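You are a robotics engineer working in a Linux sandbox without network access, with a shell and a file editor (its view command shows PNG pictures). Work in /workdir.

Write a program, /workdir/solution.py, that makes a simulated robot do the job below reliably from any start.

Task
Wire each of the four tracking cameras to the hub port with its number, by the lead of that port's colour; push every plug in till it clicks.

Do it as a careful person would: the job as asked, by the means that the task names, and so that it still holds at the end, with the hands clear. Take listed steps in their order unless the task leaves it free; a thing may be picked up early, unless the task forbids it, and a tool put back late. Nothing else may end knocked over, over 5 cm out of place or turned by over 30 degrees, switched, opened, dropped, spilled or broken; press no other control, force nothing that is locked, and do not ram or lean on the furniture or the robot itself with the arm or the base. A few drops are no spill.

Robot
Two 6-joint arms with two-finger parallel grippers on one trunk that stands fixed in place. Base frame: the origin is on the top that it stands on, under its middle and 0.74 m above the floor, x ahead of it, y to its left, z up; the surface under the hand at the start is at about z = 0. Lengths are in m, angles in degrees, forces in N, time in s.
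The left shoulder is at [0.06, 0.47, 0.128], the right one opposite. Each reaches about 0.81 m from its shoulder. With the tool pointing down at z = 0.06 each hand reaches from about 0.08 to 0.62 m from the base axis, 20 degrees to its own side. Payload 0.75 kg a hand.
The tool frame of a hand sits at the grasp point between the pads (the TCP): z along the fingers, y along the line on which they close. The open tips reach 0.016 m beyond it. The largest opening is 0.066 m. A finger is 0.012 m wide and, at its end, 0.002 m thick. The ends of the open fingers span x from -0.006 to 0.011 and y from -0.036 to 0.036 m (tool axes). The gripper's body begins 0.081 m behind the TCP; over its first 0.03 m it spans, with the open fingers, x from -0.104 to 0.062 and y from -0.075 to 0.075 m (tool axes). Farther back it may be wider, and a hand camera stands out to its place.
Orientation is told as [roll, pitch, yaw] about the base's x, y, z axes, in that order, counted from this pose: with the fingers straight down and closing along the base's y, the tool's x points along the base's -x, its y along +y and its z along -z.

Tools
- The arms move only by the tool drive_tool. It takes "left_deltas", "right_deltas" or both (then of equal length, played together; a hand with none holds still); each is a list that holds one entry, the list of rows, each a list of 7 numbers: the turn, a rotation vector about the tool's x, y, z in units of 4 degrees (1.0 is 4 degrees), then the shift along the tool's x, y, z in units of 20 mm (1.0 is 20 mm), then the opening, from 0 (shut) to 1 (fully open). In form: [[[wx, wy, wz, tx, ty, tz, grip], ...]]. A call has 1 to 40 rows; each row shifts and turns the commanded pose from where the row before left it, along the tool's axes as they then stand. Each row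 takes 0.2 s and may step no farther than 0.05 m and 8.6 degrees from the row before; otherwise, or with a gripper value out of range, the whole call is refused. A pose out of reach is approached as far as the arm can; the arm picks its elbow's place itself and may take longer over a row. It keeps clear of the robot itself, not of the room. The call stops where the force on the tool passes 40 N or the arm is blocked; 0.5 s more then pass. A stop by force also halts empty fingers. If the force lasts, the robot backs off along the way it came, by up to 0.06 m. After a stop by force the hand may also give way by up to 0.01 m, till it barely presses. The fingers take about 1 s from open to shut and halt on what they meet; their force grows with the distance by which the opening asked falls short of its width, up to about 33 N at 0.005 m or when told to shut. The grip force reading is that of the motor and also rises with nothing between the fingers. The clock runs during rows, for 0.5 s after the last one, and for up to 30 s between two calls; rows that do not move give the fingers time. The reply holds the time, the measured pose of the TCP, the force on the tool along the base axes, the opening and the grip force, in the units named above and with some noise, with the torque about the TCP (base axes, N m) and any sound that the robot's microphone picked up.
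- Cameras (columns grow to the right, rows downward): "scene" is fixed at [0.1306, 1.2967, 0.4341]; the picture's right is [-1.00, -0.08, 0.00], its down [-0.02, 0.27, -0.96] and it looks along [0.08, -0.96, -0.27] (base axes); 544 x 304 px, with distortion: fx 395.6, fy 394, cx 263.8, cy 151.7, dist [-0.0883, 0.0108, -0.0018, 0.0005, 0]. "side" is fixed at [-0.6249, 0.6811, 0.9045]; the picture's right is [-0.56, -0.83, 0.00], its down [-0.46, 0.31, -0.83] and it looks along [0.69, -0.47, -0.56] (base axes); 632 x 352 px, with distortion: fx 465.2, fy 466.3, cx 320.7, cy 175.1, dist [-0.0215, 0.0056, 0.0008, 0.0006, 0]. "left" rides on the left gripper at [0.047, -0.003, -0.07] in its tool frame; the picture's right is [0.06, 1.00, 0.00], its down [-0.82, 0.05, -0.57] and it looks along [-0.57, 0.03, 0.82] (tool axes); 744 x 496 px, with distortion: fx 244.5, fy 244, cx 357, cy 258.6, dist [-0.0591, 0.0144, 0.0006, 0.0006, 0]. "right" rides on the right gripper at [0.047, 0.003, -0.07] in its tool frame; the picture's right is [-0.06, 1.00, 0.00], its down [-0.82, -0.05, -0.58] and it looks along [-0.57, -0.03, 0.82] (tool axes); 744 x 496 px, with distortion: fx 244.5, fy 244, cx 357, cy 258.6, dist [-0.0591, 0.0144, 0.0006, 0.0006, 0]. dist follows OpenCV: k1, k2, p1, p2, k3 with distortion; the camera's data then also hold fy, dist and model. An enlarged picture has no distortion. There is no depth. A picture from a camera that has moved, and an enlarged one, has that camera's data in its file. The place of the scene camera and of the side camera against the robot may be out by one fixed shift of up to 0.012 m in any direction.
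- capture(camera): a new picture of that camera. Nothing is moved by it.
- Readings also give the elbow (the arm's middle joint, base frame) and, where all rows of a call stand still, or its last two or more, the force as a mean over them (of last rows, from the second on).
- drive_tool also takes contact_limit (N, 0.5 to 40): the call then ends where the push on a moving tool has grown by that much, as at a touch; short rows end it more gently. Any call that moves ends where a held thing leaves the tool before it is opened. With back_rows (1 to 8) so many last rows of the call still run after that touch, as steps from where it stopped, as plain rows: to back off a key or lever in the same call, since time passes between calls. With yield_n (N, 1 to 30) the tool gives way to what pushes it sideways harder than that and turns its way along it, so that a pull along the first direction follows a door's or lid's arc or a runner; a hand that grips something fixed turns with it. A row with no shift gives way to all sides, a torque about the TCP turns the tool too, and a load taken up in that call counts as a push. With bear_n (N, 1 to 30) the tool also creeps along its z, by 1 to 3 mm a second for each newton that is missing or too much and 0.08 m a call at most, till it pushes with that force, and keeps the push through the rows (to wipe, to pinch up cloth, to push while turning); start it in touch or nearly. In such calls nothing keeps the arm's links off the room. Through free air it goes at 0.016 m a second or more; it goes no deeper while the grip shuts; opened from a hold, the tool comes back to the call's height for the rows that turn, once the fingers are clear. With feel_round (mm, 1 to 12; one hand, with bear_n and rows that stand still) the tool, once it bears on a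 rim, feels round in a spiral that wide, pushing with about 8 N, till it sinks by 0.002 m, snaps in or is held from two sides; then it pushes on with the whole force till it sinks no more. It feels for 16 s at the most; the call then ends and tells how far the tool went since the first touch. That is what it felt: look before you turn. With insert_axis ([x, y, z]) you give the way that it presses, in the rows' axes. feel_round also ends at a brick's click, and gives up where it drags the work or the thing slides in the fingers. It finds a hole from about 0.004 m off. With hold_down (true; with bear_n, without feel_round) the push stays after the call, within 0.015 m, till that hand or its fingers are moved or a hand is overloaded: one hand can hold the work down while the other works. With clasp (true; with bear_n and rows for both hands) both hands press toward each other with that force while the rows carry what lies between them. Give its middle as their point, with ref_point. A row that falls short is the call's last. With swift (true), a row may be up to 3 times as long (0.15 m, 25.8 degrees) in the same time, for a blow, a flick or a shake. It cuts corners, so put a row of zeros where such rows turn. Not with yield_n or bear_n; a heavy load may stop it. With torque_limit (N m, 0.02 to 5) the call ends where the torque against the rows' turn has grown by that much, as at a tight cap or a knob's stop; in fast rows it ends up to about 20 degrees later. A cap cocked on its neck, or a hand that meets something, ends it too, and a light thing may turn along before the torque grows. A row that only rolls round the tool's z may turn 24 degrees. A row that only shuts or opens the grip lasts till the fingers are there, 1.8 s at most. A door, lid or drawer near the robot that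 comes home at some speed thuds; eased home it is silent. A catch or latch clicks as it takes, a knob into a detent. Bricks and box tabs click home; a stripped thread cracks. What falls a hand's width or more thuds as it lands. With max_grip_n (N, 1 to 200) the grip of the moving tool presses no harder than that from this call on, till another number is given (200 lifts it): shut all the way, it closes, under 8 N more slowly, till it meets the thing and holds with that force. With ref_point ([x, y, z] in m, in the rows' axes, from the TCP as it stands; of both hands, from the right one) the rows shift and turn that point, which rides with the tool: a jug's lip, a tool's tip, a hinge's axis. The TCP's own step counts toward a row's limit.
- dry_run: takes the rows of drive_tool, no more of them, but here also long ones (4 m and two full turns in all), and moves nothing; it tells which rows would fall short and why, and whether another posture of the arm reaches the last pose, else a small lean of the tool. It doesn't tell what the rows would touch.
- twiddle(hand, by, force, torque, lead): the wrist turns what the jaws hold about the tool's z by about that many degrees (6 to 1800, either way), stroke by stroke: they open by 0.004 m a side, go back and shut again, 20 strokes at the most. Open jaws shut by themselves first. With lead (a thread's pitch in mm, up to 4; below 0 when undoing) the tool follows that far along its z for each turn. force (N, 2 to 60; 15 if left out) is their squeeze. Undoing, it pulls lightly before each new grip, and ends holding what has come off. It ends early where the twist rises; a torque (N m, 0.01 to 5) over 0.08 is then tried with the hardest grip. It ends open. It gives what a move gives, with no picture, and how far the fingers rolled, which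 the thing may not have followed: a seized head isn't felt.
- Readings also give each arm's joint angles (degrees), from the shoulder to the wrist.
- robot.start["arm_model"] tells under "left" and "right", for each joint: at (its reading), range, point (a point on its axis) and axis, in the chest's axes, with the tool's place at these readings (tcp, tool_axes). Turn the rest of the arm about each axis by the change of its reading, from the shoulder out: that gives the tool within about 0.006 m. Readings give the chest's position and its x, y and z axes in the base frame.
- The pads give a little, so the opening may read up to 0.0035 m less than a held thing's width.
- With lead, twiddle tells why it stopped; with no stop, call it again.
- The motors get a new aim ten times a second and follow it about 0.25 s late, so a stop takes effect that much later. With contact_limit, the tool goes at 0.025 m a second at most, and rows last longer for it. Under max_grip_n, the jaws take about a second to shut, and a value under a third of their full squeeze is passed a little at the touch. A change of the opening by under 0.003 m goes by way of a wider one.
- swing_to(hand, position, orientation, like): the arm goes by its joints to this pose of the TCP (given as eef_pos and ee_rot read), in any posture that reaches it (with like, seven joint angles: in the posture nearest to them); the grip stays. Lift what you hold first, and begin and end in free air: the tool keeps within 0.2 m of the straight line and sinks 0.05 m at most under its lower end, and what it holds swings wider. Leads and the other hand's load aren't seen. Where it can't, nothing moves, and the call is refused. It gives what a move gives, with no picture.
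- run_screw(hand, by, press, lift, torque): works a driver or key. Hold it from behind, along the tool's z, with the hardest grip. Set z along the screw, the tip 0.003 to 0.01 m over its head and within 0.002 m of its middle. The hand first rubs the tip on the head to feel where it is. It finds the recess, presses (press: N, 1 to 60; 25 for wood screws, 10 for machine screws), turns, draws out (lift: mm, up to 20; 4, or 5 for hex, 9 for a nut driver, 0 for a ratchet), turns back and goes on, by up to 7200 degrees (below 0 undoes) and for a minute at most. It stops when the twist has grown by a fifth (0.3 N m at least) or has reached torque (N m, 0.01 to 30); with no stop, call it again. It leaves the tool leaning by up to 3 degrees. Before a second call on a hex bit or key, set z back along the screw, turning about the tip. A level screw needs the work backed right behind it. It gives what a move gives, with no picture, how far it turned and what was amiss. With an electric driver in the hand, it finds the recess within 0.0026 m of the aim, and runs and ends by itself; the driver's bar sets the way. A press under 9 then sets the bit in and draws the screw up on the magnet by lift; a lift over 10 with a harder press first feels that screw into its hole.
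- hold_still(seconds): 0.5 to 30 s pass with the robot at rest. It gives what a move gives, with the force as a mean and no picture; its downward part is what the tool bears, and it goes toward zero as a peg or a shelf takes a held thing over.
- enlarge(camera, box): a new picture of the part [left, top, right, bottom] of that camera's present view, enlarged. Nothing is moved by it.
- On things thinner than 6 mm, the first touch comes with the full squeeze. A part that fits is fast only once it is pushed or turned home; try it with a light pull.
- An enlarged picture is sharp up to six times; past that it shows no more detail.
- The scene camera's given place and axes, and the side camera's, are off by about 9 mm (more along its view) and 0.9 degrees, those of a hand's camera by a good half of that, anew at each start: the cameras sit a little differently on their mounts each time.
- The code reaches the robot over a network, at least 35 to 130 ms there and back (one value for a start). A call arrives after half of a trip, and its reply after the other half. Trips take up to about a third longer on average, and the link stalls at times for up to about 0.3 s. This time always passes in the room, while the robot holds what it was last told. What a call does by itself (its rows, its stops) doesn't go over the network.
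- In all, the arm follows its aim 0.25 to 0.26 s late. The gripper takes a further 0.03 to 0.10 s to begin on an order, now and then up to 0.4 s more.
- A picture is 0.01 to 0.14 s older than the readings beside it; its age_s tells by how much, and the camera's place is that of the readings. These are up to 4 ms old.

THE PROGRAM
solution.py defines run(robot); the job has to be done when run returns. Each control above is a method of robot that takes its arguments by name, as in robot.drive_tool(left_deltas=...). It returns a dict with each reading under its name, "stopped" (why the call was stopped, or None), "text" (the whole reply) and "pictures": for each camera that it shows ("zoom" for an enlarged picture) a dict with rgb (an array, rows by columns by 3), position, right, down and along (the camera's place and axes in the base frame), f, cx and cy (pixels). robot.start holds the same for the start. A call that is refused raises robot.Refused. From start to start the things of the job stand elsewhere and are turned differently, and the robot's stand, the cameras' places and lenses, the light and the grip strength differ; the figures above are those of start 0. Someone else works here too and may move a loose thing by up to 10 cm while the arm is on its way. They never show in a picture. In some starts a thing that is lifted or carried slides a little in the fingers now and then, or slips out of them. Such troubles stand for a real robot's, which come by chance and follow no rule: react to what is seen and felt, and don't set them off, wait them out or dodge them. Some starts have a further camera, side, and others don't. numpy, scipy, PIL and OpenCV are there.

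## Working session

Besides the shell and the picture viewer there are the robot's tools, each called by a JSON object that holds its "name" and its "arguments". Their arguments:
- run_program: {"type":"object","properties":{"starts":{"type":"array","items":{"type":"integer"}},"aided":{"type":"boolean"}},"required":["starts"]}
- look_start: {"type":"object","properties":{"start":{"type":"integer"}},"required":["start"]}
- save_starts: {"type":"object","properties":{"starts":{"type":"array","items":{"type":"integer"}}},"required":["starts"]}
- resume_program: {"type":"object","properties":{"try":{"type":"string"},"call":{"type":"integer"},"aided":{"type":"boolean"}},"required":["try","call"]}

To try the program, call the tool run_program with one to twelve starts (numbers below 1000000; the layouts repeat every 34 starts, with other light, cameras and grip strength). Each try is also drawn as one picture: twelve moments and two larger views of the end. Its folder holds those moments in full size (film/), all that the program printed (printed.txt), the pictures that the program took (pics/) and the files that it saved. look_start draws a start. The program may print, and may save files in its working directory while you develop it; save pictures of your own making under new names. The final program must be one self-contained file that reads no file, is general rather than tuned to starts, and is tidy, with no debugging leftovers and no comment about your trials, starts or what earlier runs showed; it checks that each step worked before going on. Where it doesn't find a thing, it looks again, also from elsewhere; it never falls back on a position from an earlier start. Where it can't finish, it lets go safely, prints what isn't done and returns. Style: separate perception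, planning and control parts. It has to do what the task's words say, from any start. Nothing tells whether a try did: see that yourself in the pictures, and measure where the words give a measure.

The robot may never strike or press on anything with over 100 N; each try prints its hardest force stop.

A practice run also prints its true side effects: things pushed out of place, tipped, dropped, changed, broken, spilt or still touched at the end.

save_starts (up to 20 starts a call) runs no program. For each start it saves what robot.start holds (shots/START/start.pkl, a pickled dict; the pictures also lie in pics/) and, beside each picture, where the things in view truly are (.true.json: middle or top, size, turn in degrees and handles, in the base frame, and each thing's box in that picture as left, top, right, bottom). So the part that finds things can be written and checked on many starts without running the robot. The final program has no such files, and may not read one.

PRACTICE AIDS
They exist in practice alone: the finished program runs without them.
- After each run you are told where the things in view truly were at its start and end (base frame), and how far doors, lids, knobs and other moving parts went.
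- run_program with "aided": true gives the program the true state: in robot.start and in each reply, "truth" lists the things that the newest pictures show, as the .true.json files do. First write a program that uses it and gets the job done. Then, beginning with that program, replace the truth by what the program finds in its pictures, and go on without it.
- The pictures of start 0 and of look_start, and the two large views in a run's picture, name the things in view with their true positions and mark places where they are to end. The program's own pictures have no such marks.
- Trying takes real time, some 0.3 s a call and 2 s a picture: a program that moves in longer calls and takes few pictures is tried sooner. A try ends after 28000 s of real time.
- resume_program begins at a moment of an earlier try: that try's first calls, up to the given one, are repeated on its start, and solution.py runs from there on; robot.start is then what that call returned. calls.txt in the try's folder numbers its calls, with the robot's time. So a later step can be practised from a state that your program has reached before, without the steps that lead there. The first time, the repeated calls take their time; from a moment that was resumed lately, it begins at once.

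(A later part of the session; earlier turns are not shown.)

View /workdir/v/a.png

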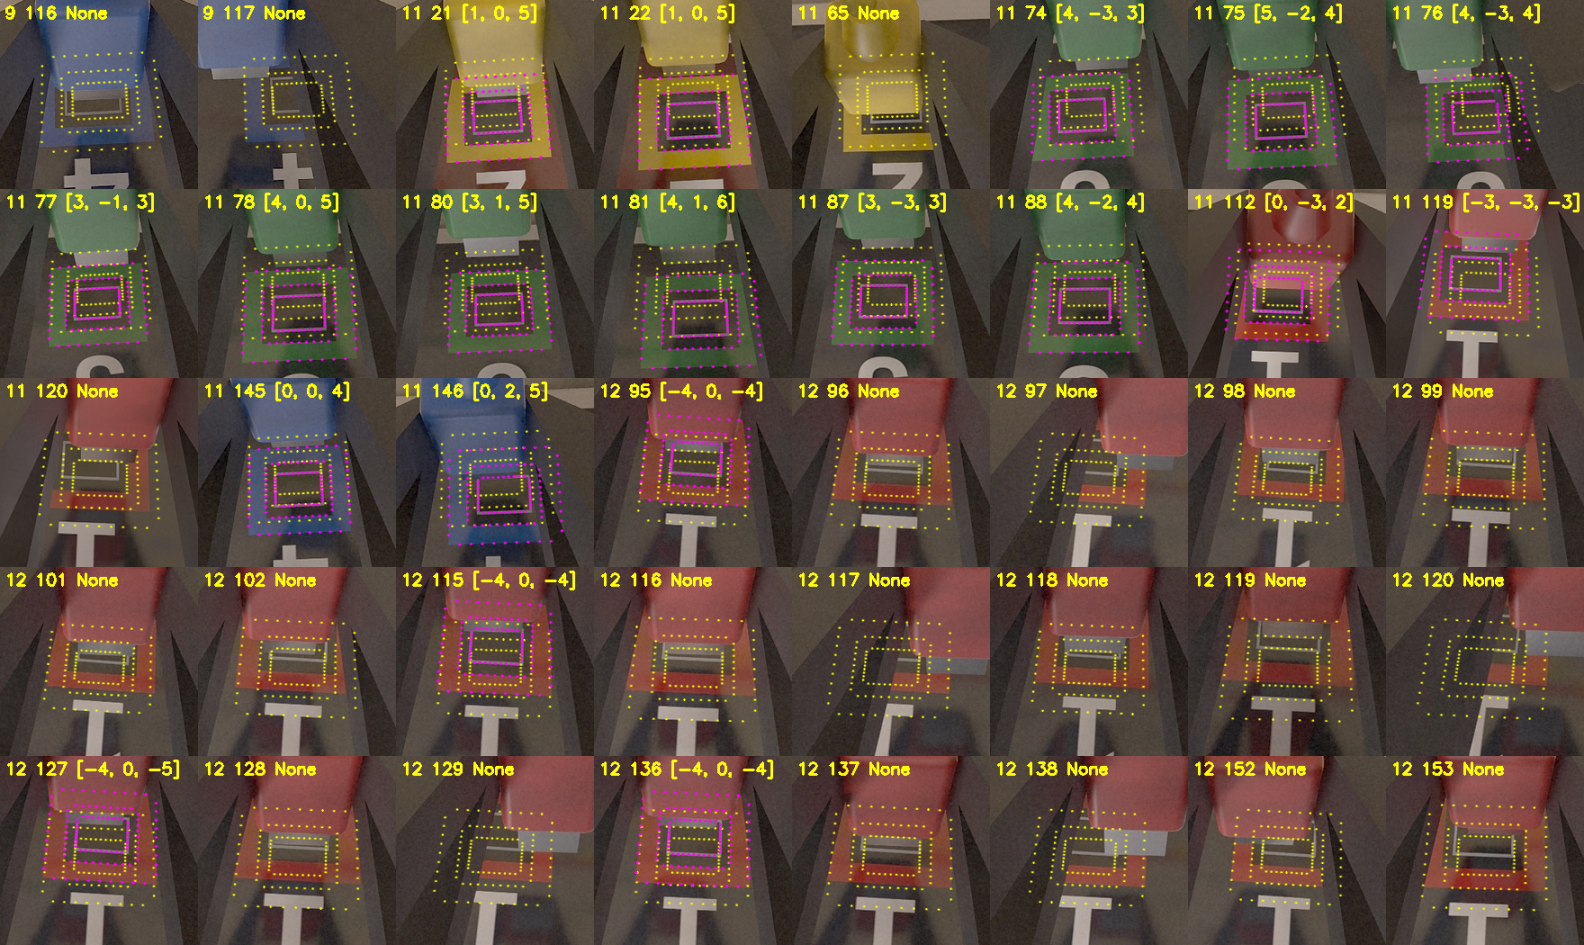

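```bash
cd /workdir && wc -l src/*.py && cat src/a_head.py src/b_view.py src/c_socket.py
```

```text
   88 src/a_head.py
  149 src/b_view.py
  133 src/c_socket.py
  256 src/d_plug.py
   43 src/e_finger.py
  116 src/f_reach.py
  117 src/g_room.py
  221 src/h_plan.py
  151 src/k_hand.py
  291 src/m_skills.py
  241 src/p_job.py
 1806 total
"""Wire four tracking cameras to their hub ports with the leads of the ports' colours.

Each colour marks two sockets, one on a camera and one on the hub. The hand cameras find the
sockets and the loose plugs; a hand takes a plug from above, lines it up by sight and pushes it in.

Parts: geometry, perception, planning, control, job. Lengths are in m, angles in degrees.
A pose is a 4 x 4 matrix. Plug and socket frames have x along the way in, y left and z up.
"""
import itertools
import re

import cv2
import numpy as np
from scipy.spatial.transform import Rotation

COLOURS = ("red", "yellow", "green", "blue")
HANDS = ("left", "right")

# A plug, about the middle of its body.
BODY = np.array([0.028, 0.017, 0.015])
BODY_ROUNDING = 0.0018
TIP = np.array([0.0128, 0.012, 0.0082])
TIP_CHAMFER = 0.0016
NOSE = BODY[0] / 2 + TIP[0]
CABLE = 0.006

# A socket's print, width by height: the coloured frame outside and inside, and the metal rim.
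FRAME_OUTER = np.array([0.029, 0.0258])
FRAME_INNER = np.array([0.0191, 0.0163])
RIM = np.array([0.0136, 0.0097])


# ======================================================================== geometry

def rot(axis, degrees):
    return Rotation.from_euler(axis, degrees, degrees=True).as_matrix()


def pose(position=(0.0, 0.0, 0.0), turn=None):
    matrix = np.eye(4)
    matrix[:3, 3] = position
    if turn is not None:
        matrix[:3, :3] = turn
    return matrix


def inverse(matrix):
    return pose(-matrix[:3, :3].T @ matrix[:3, 3], matrix[:3, :3].T)


def apply(matrix, points):
    return np.asarray(points, float) @ matrix[:3, :3].T + matrix[:3, 3]


def shifted(matrix, step):
    return pose(matrix[:3, 3] + step, matrix[:3, :3])


def turn_vector(turn):
    """The rotation vector of a rotation matrix, in degrees."""
    return Rotation.from_matrix(turn).as_rotvec(degrees=True)


def turn_matrix(vector):
    return Rotation.from_rotvec(vector, degrees=True).as_matrix()


def distance(first, second):
    return float(np.linalg.norm(first[:3, 3] - second[:3, 3]))


def turn_between(first, second):
    return float(np.linalg.norm(turn_vector(first[:3, :3].T @ second[:3, :3])))


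def heading(matrix):
    return float(np.degrees(np.arctan2(matrix[1, 0], matrix[0, 0])))


def wrap(degrees):
    return (degrees + 180.0) % 360.0 - 180.0


def unit(vectors):
    vectors = np.asarray(vectors, float)
    return vectors / (np.linalg.norm(vectors, axis=-1, keepdims=True) + 1e-12)


# ======================================================================== perception

TABLE_TINT = np.array([1.19, 1.0, 0.786])
# Hue range and least saturation of each lead, once the picture is white balanced.
HUES = {"red": (-18, 15, 0.40), "yellow": (37, 60, 0.50), "green": (72, 165, 0.17),
        "blue": (200, 250, 0.25)}
# The direction in RGB in which each socket frame differs from the dark face round it.
FRAME_TINTS = {"red": (0.90, -0.30, -0.30), "yellow": (0.35, 0.60, -0.72),
               "green": (-0.55, 0.80, -0.25), "blue": (-0.62, -0.10, 0.78)}


def white_balance(picture):
    """Channel gains that give the table, which fills the top of a hand picture, its known tint."""
    rgb = picture["rgb"]
    seen = np.median(rgb[:rgb.shape[0] // 4].reshape(-1, 3), axis=0) + 1.0
    return np.clip(TABLE_TINT * seen[1] / seen, 0.8, 1.25)


class View:
    """A white balanced picture with the geometry of its camera."""

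    def __init__(self, picture, gains):
        self.rgb = picture["rgb"].astype(np.float32) * np.float32(gains / 255.0)
        self.height, self.width = self.rgb.shape[:2]
        self.focal = np.array([picture["f"], picture.get("fy", picture["f"])], float)
        self.centre = np.array([picture["cx"], picture["cy"]], float)
        self.dist = np.array(picture.get("dist", np.zeros(5)), float)
        u, _, v = np.linalg.svd(np.array([picture["right"], picture["down"], picture["along"]]).T)
        self.place(pose(picture["position"], u @ v))
        self._hsv = None
        self._members = {}

    def place(self, camera):
        self.pose, self.eye = camera, camera[:3, 3]

    def project(self, points):
        """Pixels of base frame points; those far off the optical axis go outside the picture."""
        local = (np.asarray(points, float) - self.eye) @ self.pose[:3, :3]
        depth = np.maximum(local[..., 2], 1e-4)
        x, y = local[..., 0] / depth, local[..., 1] / depth
        r2 = np.minimum(x * x + y * y, 5.0)
        k1, k2, p1, p2, k3 = self.dist
        gain = 1 + r2 * (k1 + r2 * (k2 + r2 * k3))
        bent = np.stack([x * gain + 2 * p1 * x * y + p2 * (r2 + 2 * x * x),
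                         y * gain + 2 * p2 * x * y + p1 * (r2 + 2 * y * y)], axis=-1)
        return np.where(x[..., None] ** 2 + y[..., None] ** 2 < 5.0,
                        bent * self.focal + self.centre, -1000.0)

    def rays(self, pixels):
        matrix = np.array([[self.focal[0], 0, self.centre[0]], [0, self.focal[1], self.centre[1]],
                           [0, 0, 1]])
        flat = cv2.undistortPoints(np.asarray(pixels, float).reshape(-1, 1, 2), matrix, self.dist)
        return unit(np.c_[flat.reshape(-1, 2), np.ones(len(flat))] @ self.pose[:3, :3].T)

    def inside(self, pixels, margin=0.0):
        limit = np.array([self.width, self.height]) - 1 - margin
        return np.all((pixels >= margin) & (pixels <= limit), axis=-1)

    def pixels_per_metre(self, point):
        return self.focal[0] / max((point - self.eye) @ self.pose[:3, 2], 0.02)

    def hsv(self):
        if self._hsv is None:
            self._hsv = cv2.cvtColor(cv2.GaussianBlur(self.rgb, (0, 0), 0.8), cv2.COLOR_RGB2HSV)
        return self._hsv

    def member(self, colour):
        """How surely each pixel has a lead's colour, from 0 to 1."""
        if colour not in self._members:
            low, high, least = HUES[colour]
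            hue, saturation, value = cv2.split(self.hsv())
            off = np.abs(wrap(hue - (low + high) / 2)) - (high - low) / 2
            self._members[colour] = (np.clip(0.5 - off / 5, 0, 1)
                                     * np.clip(0.5 + (saturation - least) / 0.1, 0, 1)
                                     * np.clip((saturation * value - 0.015) / 0.025, 0, 1)
                                     ).astype(np.float32)
        return self._members[colour]


def sample(image, pixels):
    """Bilinear samples of an image at a two dimensional array of pixels; 0 outside it."""
    return cv2.remap(image, np.ascontiguousarray(pixels, np.float32), None, cv2.INTER_LINEAR)


# ------------------------------------------------------------------------ fitting edges

PROFILE_STEP = 0.5


def profiles(image, pixels, normals, reach, spread):
    """The image along each normal, averaged across it; also the offsets sampled."""
    offsets = np.arange(-reach - 4, reach + 4.01, PROFILE_STEP)
    along = pixels[:, None] + offsets[None, :, None] * normals[:, None]
    across = normals[:, None, ::-1] * (1, -1)
    lines = [sample(image, along + k * spread * across) for k in (-1, -0.5, 0, 0.5, 1)]
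    return np.mean(lines, axis=0), offsets


def slope(lines):
    """The change of each profile from one pixel before to one pixel after."""
    return np.roll(lines, -2, axis=1) - np.roll(lines, 2, axis=1)


def peaks(response, offsets, reach, choice=None):
    """Place (to a part of a pixel) and height of the best peak of each row within reach."""
    rows = np.arange(len(response))
    crest = (response >= np.roll(response, 1, axis=1)) & (response >= np.roll(response, -1, axis=1))
    merit = (response if choice is None else choice) * crest * (np.abs(offsets) <= reach)
    best = np.clip(np.argmax(merit * (1 - 0.3 * (offsets / reach) ** 2), axis=1), 2,
                   len(offsets) - 3)
    before, at, after = (response[rows, best + k] for k in (-2, 0, 2))
    part = np.clip((after - before) / np.maximum(2 * at - before - after, 1e-6), -1, 1)
    return offsets[best] + part * PROFILE_STEP, np.maximum(merit[rows, best], 0)


def outward_normals(view, points, tangents, outwards):
    """Pixels of edge points and their picture normals, turned to the side of `outwards`."""
    pixels = view.project(points)
    normals = unit(view.project(points + 1e-4 * tangents) - pixels)[:, ::-1] * (1, -1)
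    side = np.sum((view.project(points + 1e-4 * outwards) - pixels) * normals, axis=1)
    return pixels, normals * np.where(side < 0, -1.0, 1.0)[:, None]


def solve_pose(view, current, points, targets, normals, weights, prior, sigma, slack):
    """The pose that puts model points on their edges, with a robust loss and a prior.

    `sigma` holds the prior's spread along and about its own axes; `slack` is the pixel error
    beyond which an edge point is taken for an outlier. Returns the pose and the pixel errors.
    """
    def moved(matrix, step):
        return matrix @ pose(step[:3], turn_matrix(step[3:]))

    def errors(matrix):
        return np.sum((view.project(apply(matrix, points)) - targets) * normals, axis=1)

    probes = np.diag([1e-5] * 3 + [0.02] * 3)
    stiffness = 1 / np.asarray(sigma, float)
    for width in (4 * slack, 2 * slack, slack, slack):
        error = errors(current)
        jacobian = np.stack([(errors(moved(current, p)) - error) / p.sum() for p in probes], axis=1)
        trust = np.sqrt(weights) / (1 + (error / width) ** 2) / slack
        off = inverse(prior) @ current
        off = np.r_[off[:3, 3], turn_vector(off[:3, :3])]
        step = np.linalg.lstsq(np.vstack([jacobian * trust[:, None], np.diag(stiffness)]),
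                               -np.r_[error * trust, off * stiffness], rcond=None)[0]
        current = moved(current, step)
    return current, errors(current)


# ------------------------------------------------------------------------ sockets

def socket_edges(count=9):
    """Points on a socket's print: place, tangent, outward direction, rectangle and side."""
    rows = []
    for ring, size in enumerate((FRAME_OUTER, FRAME_INNER, RIM)):
        for side, (y, z) in enumerate(((1, 0), (-1, 0), (0, 1), (0, -1))):
            for s in np.linspace(-0.8, 0.8, count):
                place = (0, (y + s * abs(z)) * size[0] / 2, (z + s * abs(y)) * size[1] / 2)
                rows.append((*place, 0, abs(z), abs(y), 0, y, z, ring, side))
    rows = np.array(rows)
    return rows[:, :3], rows[:, 3:6], rows[:, 6:9], rows[:, 9].astype(int), rows[:, 10].astype(int)


def fit_socket(view, colour, guess, sigma, reach=0.002, hidden=None):
    """Refine a socket's pose. Returns it with the share of each rectangle's sides that was seen.

    `hidden` tells which base frame points something in the hand covers.
    """
    points, tangents, outwards, ring, side = socket_edges()
    tint = view.rgb @ np.float32(FRAME_TINTS[colour])
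    light = view.rgb.mean(axis=2)
    scale = view.pixels_per_metre(guess[:3, 3])
    current, good = guess, np.zeros(len(points), bool)
    for span in (reach, reach / 2, 0.0007, 0.0005):
        span = max(span * scale, 1.5)
        turn = current[:3, :3].T
        world = apply(current, points)
        pixels, normals = outward_normals(view, world, tangents @ turn, outwards @ turn)
        spread = max(0.0007 * scale, 0.7)
        lines, offsets = profiles(tint, pixels, normals, span, spread)
        response = slope(lines) * np.where(ring == 0, -1, 1)[:, None]
        lines, _ = profiles(light, pixels, normals, span, spread)
        gap = int(np.clip(0.0006 * scale, 1.5, 4) / PROFILE_STEP)
        ridge = lines - (np.roll(lines, gap, axis=1) + np.roll(lines, -gap, axis=1)) / 2
        response[ring == 2] = ridge[ring == 2]
        found, strength = peaks(response, offsets, span)
        usable = view.inside(pixels, span + 4) & (strength > 0.008) & ((ring < 2) | (scale > 2500))
        if hidden is not None:
            usable &= ~hidden(world)
        if usable.sum() < 8:
            return current, np.zeros((3, 4))
        weights = usable * np.clip(strength / 0.03, 0, 1)
        slack = max(0.5, span / 6)
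        current, error = solve_pose(view, current, points, pixels + found[:, None] * normals,
                                    normals, weights, guess, sigma, slack)
        good = usable & (np.abs(error) < max(0.6, 0.00017 * scale))
    seen = [[good[(ring == r) & (side == s)].mean() for s in range(4)] for r in range(3)]
    return current, np.array(seen)


def measure_socket(view, colour, guess, hidden):
    """The pose of a socket of known turn, near `guess` and partly hidden by the hand; or None."""
    points, _, outwards, ring, _ = socket_edges()
    points, inwards = points[ring < 2], (outwards * np.where(ring == 0, -1, 1)[:, None])[ring < 2]
    tint = view.rgb @ np.float32(FRAME_TINTS[colour])
    across = np.arange(-0.009, 0.0091, 0.0007)
    shifts = np.array(list(itertools.product((-0.006, 0, 0.006), across, across)))
    places = points + shifts[:, None]
    on, off = (sample(tint, view.project(apply(guess, places + step * inwards)))
               for step in (0.0007, -0.0007))
    visible = ~hidden(apply(guess, places.reshape(-1, 3))).reshape(on.shape)
    score = (np.clip(on - off, -0.03, 0.03) * visible).sum(axis=1)
    fits = [fit_socket(view, colour, guess @ pose(shift), [0.004] * 3 + [0.5] * 3, 0.0012, hidden)
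            for shift in ((0, 0, 0), *shifts[np.argsort(-score)[:3]])]
    socket, seen = max(fits, key=lambda fit: fit[1].sum())
    return socket if min(seen[:, :2].sum(), seen[:, 2:].sum()) > 1.5 else None


def frame_response(tint, step):
    """How well a coloured frame, upright and of the right size, is centred at each map cell."""
    outer, inner = FRAME_OUTER / 2 / step, FRAME_INNER / 2 / step
    middle, band = (outer + inner) / 2, (outer - inner).mean()
    thin = max(1, int(round(band / 2)))
    contrasts = []
    for axis in (0, 1):
        length = int(inner[1 - axis]) * 2 - 1
        strip = cv2.blur(tint, (thin, length) if axis == 0 else (length, thin))
        for sign in (-1, 1):
            on, out, within = (np.roll(strip, sign * int(round(d)), axis=1 - axis) for d in
                               (middle[axis], middle[axis] + band, middle[axis] - band))
            contrasts += [on - out, on - within]
    contrasts = np.sort(contrasts, axis=0)
    return (contrasts[0] + contrasts[1]) / 2


def search_sockets(view, colour, faces, width, height, count):
    """Likely poses of sockets of a colour on the given trial faces, best first."""
    step = 0.001
    y, z = np.meshgrid(np.arange(-width, width, step), np.arange(-height, height, step))
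    cells = np.stack([np.zeros_like(y), y, z], axis=-1)
    tint = view.rgb @ np.float32(FRAME_TINTS[colour])
    if view.pixels_per_metre(faces[0][:3, 3]) > 2 / step:
        tint = cv2.GaussianBlur(tint, (0, 0), 1.5)
    finds = []
    for face in faces:
        pixels = view.project(apply(face, cells))
        response = frame_response(sample(tint, pixels), step) * view.inside(pixels)
        tops = (response > 0.012) & (response >= cv2.dilate(response, np.ones((15, 15))))
        finds += [(response[i, j], face @ pose(cells[i, j])) for i, j in np.argwhere(tops)]
    best = []
    for _, found in sorted(finds, key=lambda find: -find[0]):
        ray = unit(found[:3, 3] - view.eye)
        if len(best) < count and all(ray @ unit(b[:3, 3] - view.eye) < 0.9992 for b in best):
            best.append(found)
    return best


def frame_colour(view, socket):
    """The lead colour that a socket's frame has against its own dark middle, or None."""
    points, _, _, ring, _ = socket_edges()
    band = (points[ring == 0] + points[ring == 1]) / 2
    on, within = (np.median(sample(view.rgb, view.project(apply(socket, p))[None])[0], axis=0)
                  for p in (band, 0.45 * points[ring == 2]))
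    own = np.maximum(on - 0.7 * within, 1e-3)
    hue, saturation, _ = cv2.cvtColor(np.float32([[own]]), cv2.COLOR_RGB2HSV)[0, 0]
    for colour, (low, high, _) in HUES.items():
        if saturation > 0.25 and abs(wrap(hue - (low + high) / 2)) < (high - low) / 2 + 7:
            return colour
    return None


def find_sockets(view, faces, width, height, colours=COLOURS):
    """The sockets that a picture shows clearly near the trial faces, as (colour, pose)."""
    finds = []
    for colour in colours:
        for guess in search_sockets(view, colour, faces, width, height, 5):
            socket, seen = fit_socket(view, colour, guess, [0.03] * 3 + [4] * 3)
            if seen[:2].mean() > 0.75 and frame_colour(view, socket) == colour:
                finds.append((colour, socket))
    return finds
```

```bash
cd /workdir && cat src/k_hand.py src/m_skills.py
```

```text
# ======================================================================== control

FULL_OPENING = 0.066
SAG = np.array([0.0, 0.0, 0.007])
TRAVEL_HEIGHT, CARRY_HEIGHT = 0.15, 0.08


class Hand:
    """One arm with its gripper and camera.

    The joints are soft, so every move is commanded as a step from the measured pose.
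    """

    def __init__(self, robot, name):
        self.robot, self.name = robot, name
        self.side = 1.0 if name == "left" else -1.0
        self.arm = ArmModel(robot.start, name)
        self.gains = white_balance(robot.start["pictures"][name])
        self.grip = 1.0
        self.clicks = self.pops = 0
        self.read(robot.start)
        self.aimed_turn = self.tool[:3, :3]
        # The camera in the tool frame: as the readings have it, and as it really sits.
        self.told_mount = inverse(self.tool) @ View(robot.start["pictures"][name], self.gains).pose
        self.mount = self.told_mount

    def read(self, reply):
        self.reply = reply
        self.tool = pose(reply[self.name + "_eef_pos"],
                         rot("xyz", reply[self.name + "_ee_rot"]) @ TOOL_DOWN)
        self.opening = reply[self.name + "_opening"]
        self.listen(reply)

    def listen(self, reply):
        """Count the sounds of a plug's catch taking and letting go."""
        self.clicks += len(re.findall("snap|click", str(reply.get("heard"))))
        self.pops += len(re.findall("pop", str(reply.get("heard"))))

    def holds(self):
        return self.grip == 0 and self.opening > 0.008

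    def look(self, around=None, width=None):
        """A new picture: the whole view, or `width` pixels round a point, enlarged."""
        if around is None:
            reply = self.robot.capture(camera=self.name)
        else:
            whole = View(self.robot.start["pictures"][self.name], self.gains)
            whole.place(self.tool @ self.mount)
            size = np.array([whole.width, whole.height])
            box = size * width / whole.width
            corner = np.clip(whole.project(around) - box / 2, 0, size - box)
            reply = self.robot.enlarge(camera=self.name,
                                       box=[int(v) for v in (*corner, *(corner + box))])
        self.listen(reply)
        view = View(reply["pictures"][self.name if around is None else "zoom"], self.gains)
        self.tool = view.pose @ inverse(self.told_mount)
        view.place(self.tool @ self.mount)
        return view

    def calibrate(self, view):
        """Find how the camera sits from where it sees the fingertips; True if it saw them well."""
        seen_at, share = fit_fingers(view, self.tool, self.opening)
        if share < 0.7:
            return False
        self.mount = inverse(seen_at) @ view.pose
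        view.place(self.tool @ self.mount)
        return True

    def swing(self, tool):
        """Go by the joints to a pose in free air, into the elbow-up posture."""
        angles = Rotation.from_matrix(tool[:3, :3] @ TOOL_DOWN).as_euler("xyz", degrees=True)
        self.read(self.robot.swing_to(hand=self.name, position=(tool[:3, 3] + SAG).tolist(),
                                      orientation=angles.tolist(),
                                      like=self.arm.posture(tool).tolist()))
        self.aimed_turn = tool[:3, :3]

    def drive(self, rows, **options):
        """Play rows; True unless they were stopped."""
        rows = [[float(v) for v in (*row, self.grip)] for row in rows]
        for first in range(0, len(rows), 40):
            self.read(self.robot.drive_tool(**{self.name + "_deltas": [rows[first:first + 40]]},
                                            **options))
            if self.reply["stopped"]:
                self.aimed_turn = self.tool[:3, :3]
                return False
        return True

    def rows(self, tools):
        """The rows that lead from pose to pose, and the commanded turn after them."""
        rows, last, turn = [], self.tool, self.aimed_turn
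        for new in tools:
            spin = new[:3, :3] @ last[:3, :3].T
            rows.append(np.r_[turn.T @ turn_vector(spin) / 4, turn.T @ (new - last)[:3, 3] / 0.02])
            turn, last = spin @ turn, new
        return rows, turn

    def move(self, *tools, step=0.04, rest=1, **options):
        """Go through poses; True if the tool has come near the last one."""
        way = [new for last, goal in zip((self.tool, *tools), tools)
               for new in self.arm.between(last, goal, step, 7.0)]
        rows, self.aimed_turn = self.rows(way)
        done = self.drive(rows + [np.zeros(6)] * rest, **options)
        if turn_between(self.tool, pose(turn=self.aimed_turn)) > 10:
            self.aimed_turn = self.tool[:3, :3]
        return done and distance(self.tool, tools[-1]) < 0.025

    def could_go(self, tools):
        """Whether the robot would let the hand travel to the first pose and on through the rest."""
        way = self.arm.route(self.tool, tools[0], TRAVEL_HEIGHT)
        way = way[:-2:3] + way[-2:] + tools[1:]
        rows = [[float(v) for v in (*row, self.grip)] for row in self.rows(way)[0]]
        reply = self.robot.dry_run(**{self.name + "_deltas": [rows]})
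        self.listen(reply)
        short = re.search(r"fall short: rows? ([0-9, ]+)", reply["text"])
        return not short or max(map(int, re.findall(r"[0-9]+", short[1]))) <= len(way) - len(tools)

    def travel(self, goal):
        """Take the empty hand over everything to a pose."""
        goal = self.arm.drawn_in(goal)
        if distance(self.tool, goal) < 0.04 and turn_between(self.tool, goal) < 15:
            return self.move(goal)
        return self.move(*self.arm.route(self.tool, goal, TRAVEL_HEIGHT))

    def carry(self, goal, rail):
        """Take a plug to a pose, low down and well in front of the rail."""
        return self.move(*self.arm.route(self.tool, goal, CARRY_HEIGHT, rail.keep_off)) and self.holds()

    def bear(self, way, force, rows, **options):
        """Creep along a direction for so many rows' time, until pushing with a force."""
        return self.drive([np.zeros(6)] * rows, bear_n=force,
                          insert_axis=(self.aimed_turn.T @ way).tolist(), **options)

    def lower(self, tool):
        """Go slowly down to a pose, or until the hand touches something."""
        self.move(tool, step=0.004, rest=0, contact_limit=12)

    def set_opening(self, opening):
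        self.grip = float(np.clip(opening / FULL_OPENING, 0, 1))
        self.drive([np.zeros(6)])

    def back_away(self, length=0.05):
        """Draw the fingers back and up."""
        return self.move(shifted(self.tool, length * unit(UP - self.tool[:3, 2])), step=0.02, rest=0)

    def park(self):
        goal = pose((0.25, 0.42 * self.side, 0.22), tool_turn(0, 10))
        if distance(self.tool, goal) > 0.05 and not self.travel(goal):
            self.move(shifted(self.tool, max(0.2 - self.tool[2, 3], 0) * UP))
            self.swing(goal)


# ------------------------------------------------------------------------ looking for things

def look_down(hand, room, x, y):
    """A picture from above of the table round a place, or of as near it as the hand gets."""
    place = np.array([x, y, 0.22])
    out = (place - hand.arm.shoulder)[:2]
    if np.linalg.norm(out) < 0.2:
        yaw = np.degrees(np.arctan2(out[1], out[0]))
    else:
        yaw = 0.5 * np.degrees(np.arctan2(out[1], x + 0.2))
    ahead, past = rot("z", yaw)[:, 0], -0.04
    while room.body_distance(place + past * ahead) < 0.2:
        past += 0.01
    pitch = max(np.degrees(np.arctan2(0.05 - past, 0.29)) - 5, -22)
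    hand.travel(pose(place + past * ahead, tool_turn(yaw, pitch)))
    return hand.look()


def map_round(view, place, half_size):
    """The table round a lying plug's place."""
    return TableMap(view, pose(place - BODY[2] / 2 * UP), (half_size, half_size))


def loose_plugs(table, rail, colours):
    """The plugs that lie on a map, without those that are plugged in."""
    plugs, eye = [], table.view.eye
    for colour in colours:
        taken = [seated(s.rough)[:3, 3] - eye for s in rail.of(colour) if s.filled]
        for score, place in table.plugs(colour):
            sight = unit(place[:3, 3] - eye)
            gap = rail.gap(place[:3, 3])
            if (gap > (-0.025 if score > 0.82 else 0.02)
                    and all(np.linalg.norm(np.cross(sight, way)) > 0.035 for way in taken)):
                plugs.append(Plug(colour, place, score))
    return plugs


def hidden_plugs(table, room, colours):
    """Where leads on a map run up to an arm's foot, which may hide their plugs."""
    plugs = []
    for colour in colours:
        places = table.lead(colour)
        places = places[room.foot_distance(places) < 0.135]
        if len(places) > 20:
            nearest = places[np.argmin(room.foot_distance(places))]
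            plugs.append(Plug(colour, pose((*nearest[:2], BODY[2] / 2)), 0.3, hidden=True))
    return plugs


def sight_plug(view, rail, plug, radius):
    """Bring a plug up to date from a close picture; False if that doesn't show it."""
    finds = loose_plugs(map_round(view, plug.pose[:3, 3], radius), rail, [plug.colour])
    for find in sorted(finds, key=lambda find: 2 * distance(find.pose, plug.pose) - find.score):
        fitted, seen = measure_lying(view, plug.colour, find.pose, on_side(plug.pose))
        if seen > 0.4:
            plug.pose, plug.score = fitted, 1 + seen
            plug.covers = leads_across(view, plug.colour, fitted, 0.022)
            plug.crowded = lead_beside(view, plug.colour, fitted)
            return True
    return False


def sight_piece(view, colour, piece):
    """The piece of cable that a close picture shows nearest to where one was seen, or None."""
    table = TableMap(view, shifted(piece, -CABLE / 2 * UP), (0.045, 0.045))
    found = min(table.pieces(colour), key=lambda other: distance(other, piece), default=None)
    if found is not None and found[:3, 0] @ piece[:3, 0] < 0:
        found = found @ pose(turn=rot("z", 180))
    return found


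def seen_empty(view, colour, place, slack):
    """The pose of an empty socket that a picture shows within `slack` of a pose, or None."""
    faces = [place @ pose((x, 0, 0)) for x in np.arange(-slack, slack + 0.001, 0.01)]
    finds = find_sockets(view, faces, slack + 0.03, slack + 0.02, [colour])
    return finds[0][1] if finds else None


def sight_socket(hand, socket, pitch):
    """Measure a socket from where the hand will line a plug up with it; False if it isn't seen."""
    hand.grip = 1.0
    for gap, lift in ((0.04, 0.025), (0.08, 0.045)):
        hand.travel(shifted(Grasp(0, pitch).tool(seated(socket.rough, gap)), lift * UP))
        found = seen_empty(hand.look(), socket.colour, socket.rough, 0.03)
        if found is not None:
            fitted, seen = fit_socket(hand.look(found[:3, 3], 250), socket.colour, found,
                                      [0.01] * 3 + [5] * 3)
            socket.close[hand.name] = fitted if seen.mean() > 0.6 else found
            return True
    return False


# ------------------------------------------------------------------------ taking and putting down

def descend(hand, grasp, place, shallow=False):
    """Bring the open fingers down round a plug or a cable; False if they don't get there."""
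    for lift in (0.018, 0.009):
        goal = grasp.tool(place, lift, shallow)
        hand.move(goal, step=0.01, rest=0)
        if np.linalg.norm((hand.tool - goal)[:2, 3]) > 0.003:
            hand.move(grasp.tool(place, lift - 0.002, shallow), rest=0)
    if distance(hand.tool, goal) > 0.009:
        return False
    hand.lower(grasp.tool(place, -0.005 if grasp.endwise else -0.002, shallow))
    return True


def close_in(hand, rail, plug, grasp):
    """Bring the open fingers round a plug from the hover; False if that fails."""
    first = plug.pose
    for _ in range(2):
        hand.move(grasp.tool(plug.pose, 0.028))
        before = plug.pose
        if (not sight_plug(hand.look(plug.pose[:3, 3], 420), rail, plug, 0.045)
                or distance(first, plug.pose) > 0.03 or on_side(first) != on_side(plug.pose)):
            break
        if distance(before, plug.pose) < 0.012:
            return descend(hand, grasp, plug.pose, plug.crowded)
    return False


def grip_plug(hand, plug, grasp):
    """Shut the fingers and lift; False if they don't hold the plug."""
    hand.set_opening(0)
    narrow = not grasp.endwise and hand.opening < grasp.width - 0.0022
    if narrow and hand.opening > BODY[2] - 0.003:
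        plug.pose = pose(plug.pose[:3, 3], rot("z", heading(plug.pose)) @ rot("x", 90))
    if narrow or not -0.005 < hand.opening - grasp.width < 0.0015:
        hand.set_opening(grasp.opening)
    hand.back_away(0.04)
    return hand.holds()


def lift_alone(hand, plug, grasp):
    """Check that no other lead has come up with a plug; if one has, put both back."""
    taken_at = grasp.tool(plug.pose, 0, plug.crowded)
    plug.covers = leads_across(hand.look(), plug.colour,
                               hand.tool @ inverse(taken_at) @ plug.pose, 0.01)
    if plug.covers:
        set_down(hand, taken_at)
    return not plug.covers


def set_down(hand, tool):
    """Lower what the hand holds from above a pose until it rests, and let go."""
    for lift in (0.02, 0.012):
        hand.move(shifted(tool, lift * UP), step=0.02, rest=0)
    hand.lower(shifted(tool, -0.002 * UP))
    hand.set_opening(hand.opening + 0.013)
    hand.back_away()


def pull_lead(hand, colour, piece, grasp, step):
    """Take a lead by a piece of its cable and draw it along by a step; False if that fails."""
    hand.grip = grasp.opening / FULL_OPENING
    for lift in (HOVER, 0.028):
        hand.travel(grasp.tool(piece, lift))
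        piece = sight_piece(hand.look(), colour, piece)
        if piece is None:
            return False
    if not descend(hand, grasp, shifted(piece, -0.004 * UP)):
        return False
    hand.set_opening(0)
    start, held = hand.tool, 0.001 < hand.opening < CABLE + 0.002
    if held and hand.move(shifted(start, 0.02 * UP), shifted(start, step + 0.02 * UP), step=0.015):
        set_down(hand, shifted(start, step + 0.004 * UP))
        return True
    hand.set_opening(grasp.opening)
    hand.back_away()
    return False


# ------------------------------------------------------------------------ plugging in

RELEASE = BODY[1] + 0.013


class Entry:
    """One go at pushing a held plug into its socket."""

    AIM_HIGH = 0.0008       # the soft arm sinks a little as it begins to push

    def __init__(self, hand, socket, held):
        self.hand, self.colour, self.held = hand, socket.colour, held
        self.seen = socket.close[hand.name]
        self.mouth = self.seen[:3, 3]
        self.level = rot("z", (heading(self.seen) + heading(socket.rough)) / 2)
        self.way = self.level[:, 0]

    def nose(self):
        return apply(self.hand.tool @ self.held, (NOSE, 0, 0))

    def offset(self):
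        """How far the nose is in, left of and above the socket's middle."""
        return (self.nose() - self.mouth) @ self.level

    def tool(self, gap):
        """The tool's pose that puts the nose `gap` before the socket."""
        aim = self.mouth - gap * self.way + self.AIM_HIGH * UP
        return pose(aim, self.seen[:3, :3]) @ inverse(self.held @ pose((NOSE, 0, 0)))

    def sight(self, plug_too):
        """Measure the socket against the plug; False if the plug is not made out."""
        hand = self.hand
        view = hand.look(apply(hand.tool @ self.held, (0.012, 0, 0)), 300)
        if plug_too:
            plug = measure_held(view, self.colour, hand.tool @ self.held)
            if plug is None:
                return False
            self.held = inverse(hand.tool) @ plug
        fitted, seen = fit_socket(view, self.colour, self.seen, [0.0015, 0.004, 0.004, 0.5, 0.5, 0.5],
                                  0.003, hidden_by_hand(view, hand.tool @ self.held))
        if seen[:, :2].sum() > 1.5 and seen[:, 2:].sum() > 1.5:
            self.seen = pose(fitted[:3, 3], self.seen[:3, :3])
            # The readings tilt what the camera sees; the socket's true axis is level.
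            self.mouth = self.nose() - self.level @ apply(inverse(self.seen), self.nose())
        return True

    def has_room(self):
        """Whether the plug, as it is held, goes home before the fingers meet the socket's face."""
        ahead = apply(inverse(self.held), gripper_points(self.hand.opening))
        return (ahead[ahead[:, 2] < 0.08, 0].max() < BODY[0] / 2 - 0.002
                and self.hand.arm.spare_reach(self.tool(-TIP[0])) > -0.012)

    def line_up(self):
        """Come from the stand-off to near the socket; False if the plug is badly held."""
        for gap in (0.03, 0.016):
            if not self.sight(True) or not self.has_room():
                return False
            self.hand.move(self.tool(gap), step=0.01)
        self.sight(False)
        return self.hand.holds()

    def approach(self):
        """Bring the nose to just before the socket's middle; False if it doesn't settle there."""
        for gap in (0.011, 0.008, 0.006, 0.0045, 0.0035, 0.003, 0.0025):
            self.hand.move(self.tool(gap), step=0.01, rest=0)
            error = np.linalg.norm(self.offset()[1:] - (0, self.AIM_HIGH))
            if gap < 0.005 and error < 0.0009:
                break
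        return error < 0.0025

    def push_home(self):
        """Push the plug in, feeling for the opening, until it clicks; False if it doesn't."""
        clicks = self.hand.clicks
        for force in (16, 22):
            self.hand.bear(self.way, force, 2, feel_round=3)
            if self.hand.clicks > clicks or self.offset()[0] < TIP[0] / 3:
                break
        return self.hand.clicks > clicks


def plug_in(hand, rail, socket, grasp):
    """Carry a held plug to its socket and push it home; if that fails, it stays in the hand."""
    entry = Entry(hand, socket, inverse(Grasp(0, grasp.pitch).tool(np.eye(4))))
    if not hand.carry(entry.tool(STAND_OFF), rail):
        return False
    for _ in range(3):
        if not entry.line_up():
            return False
        if entry.approach() and entry.push_home():
            socket.pushed_by, socket.pushed_at = hand.name, hand.tool
            hand.set_opening(RELEASE)
            hand.back_away()
            return seen_empty(hand.look(), socket.colour, entry.seen, 0.01) is None
        rail.disturb(socket.rough, 0.07)
        hand.move(shifted(hand.tool, -(0.025 + entry.offset()[0]) * entry.way), step=0.006, rest=0)
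        hand.move(entry.tool(STAND_OFF), step=0.015)
        if not hand.holds():
            break
    return False


def push_again(hand, socket):
    """Take hold of a plug where it was let go and push it once more; False if none is there."""
    way = socket.rough[:3, 0]
    tool = shifted(socket.pushed_at, -0.004 * way)
    away = unit(UP - tool[:3, 2])
    hand.grip = RELEASE / FULL_OPENING
    hand.travel(shifted(tool, 0.05 * away))
    for lift in (0.025, 0.012, 0.005, 0):
        hand.move(shifted(tool, lift * away), step=0.01, rest=0)
    hand.set_opening(0)
    there = hand.holds()
    if there:
        hand.bear(way, 16, 2)
    hand.set_opening(RELEASE)
    hand.back_away()
    return there
```

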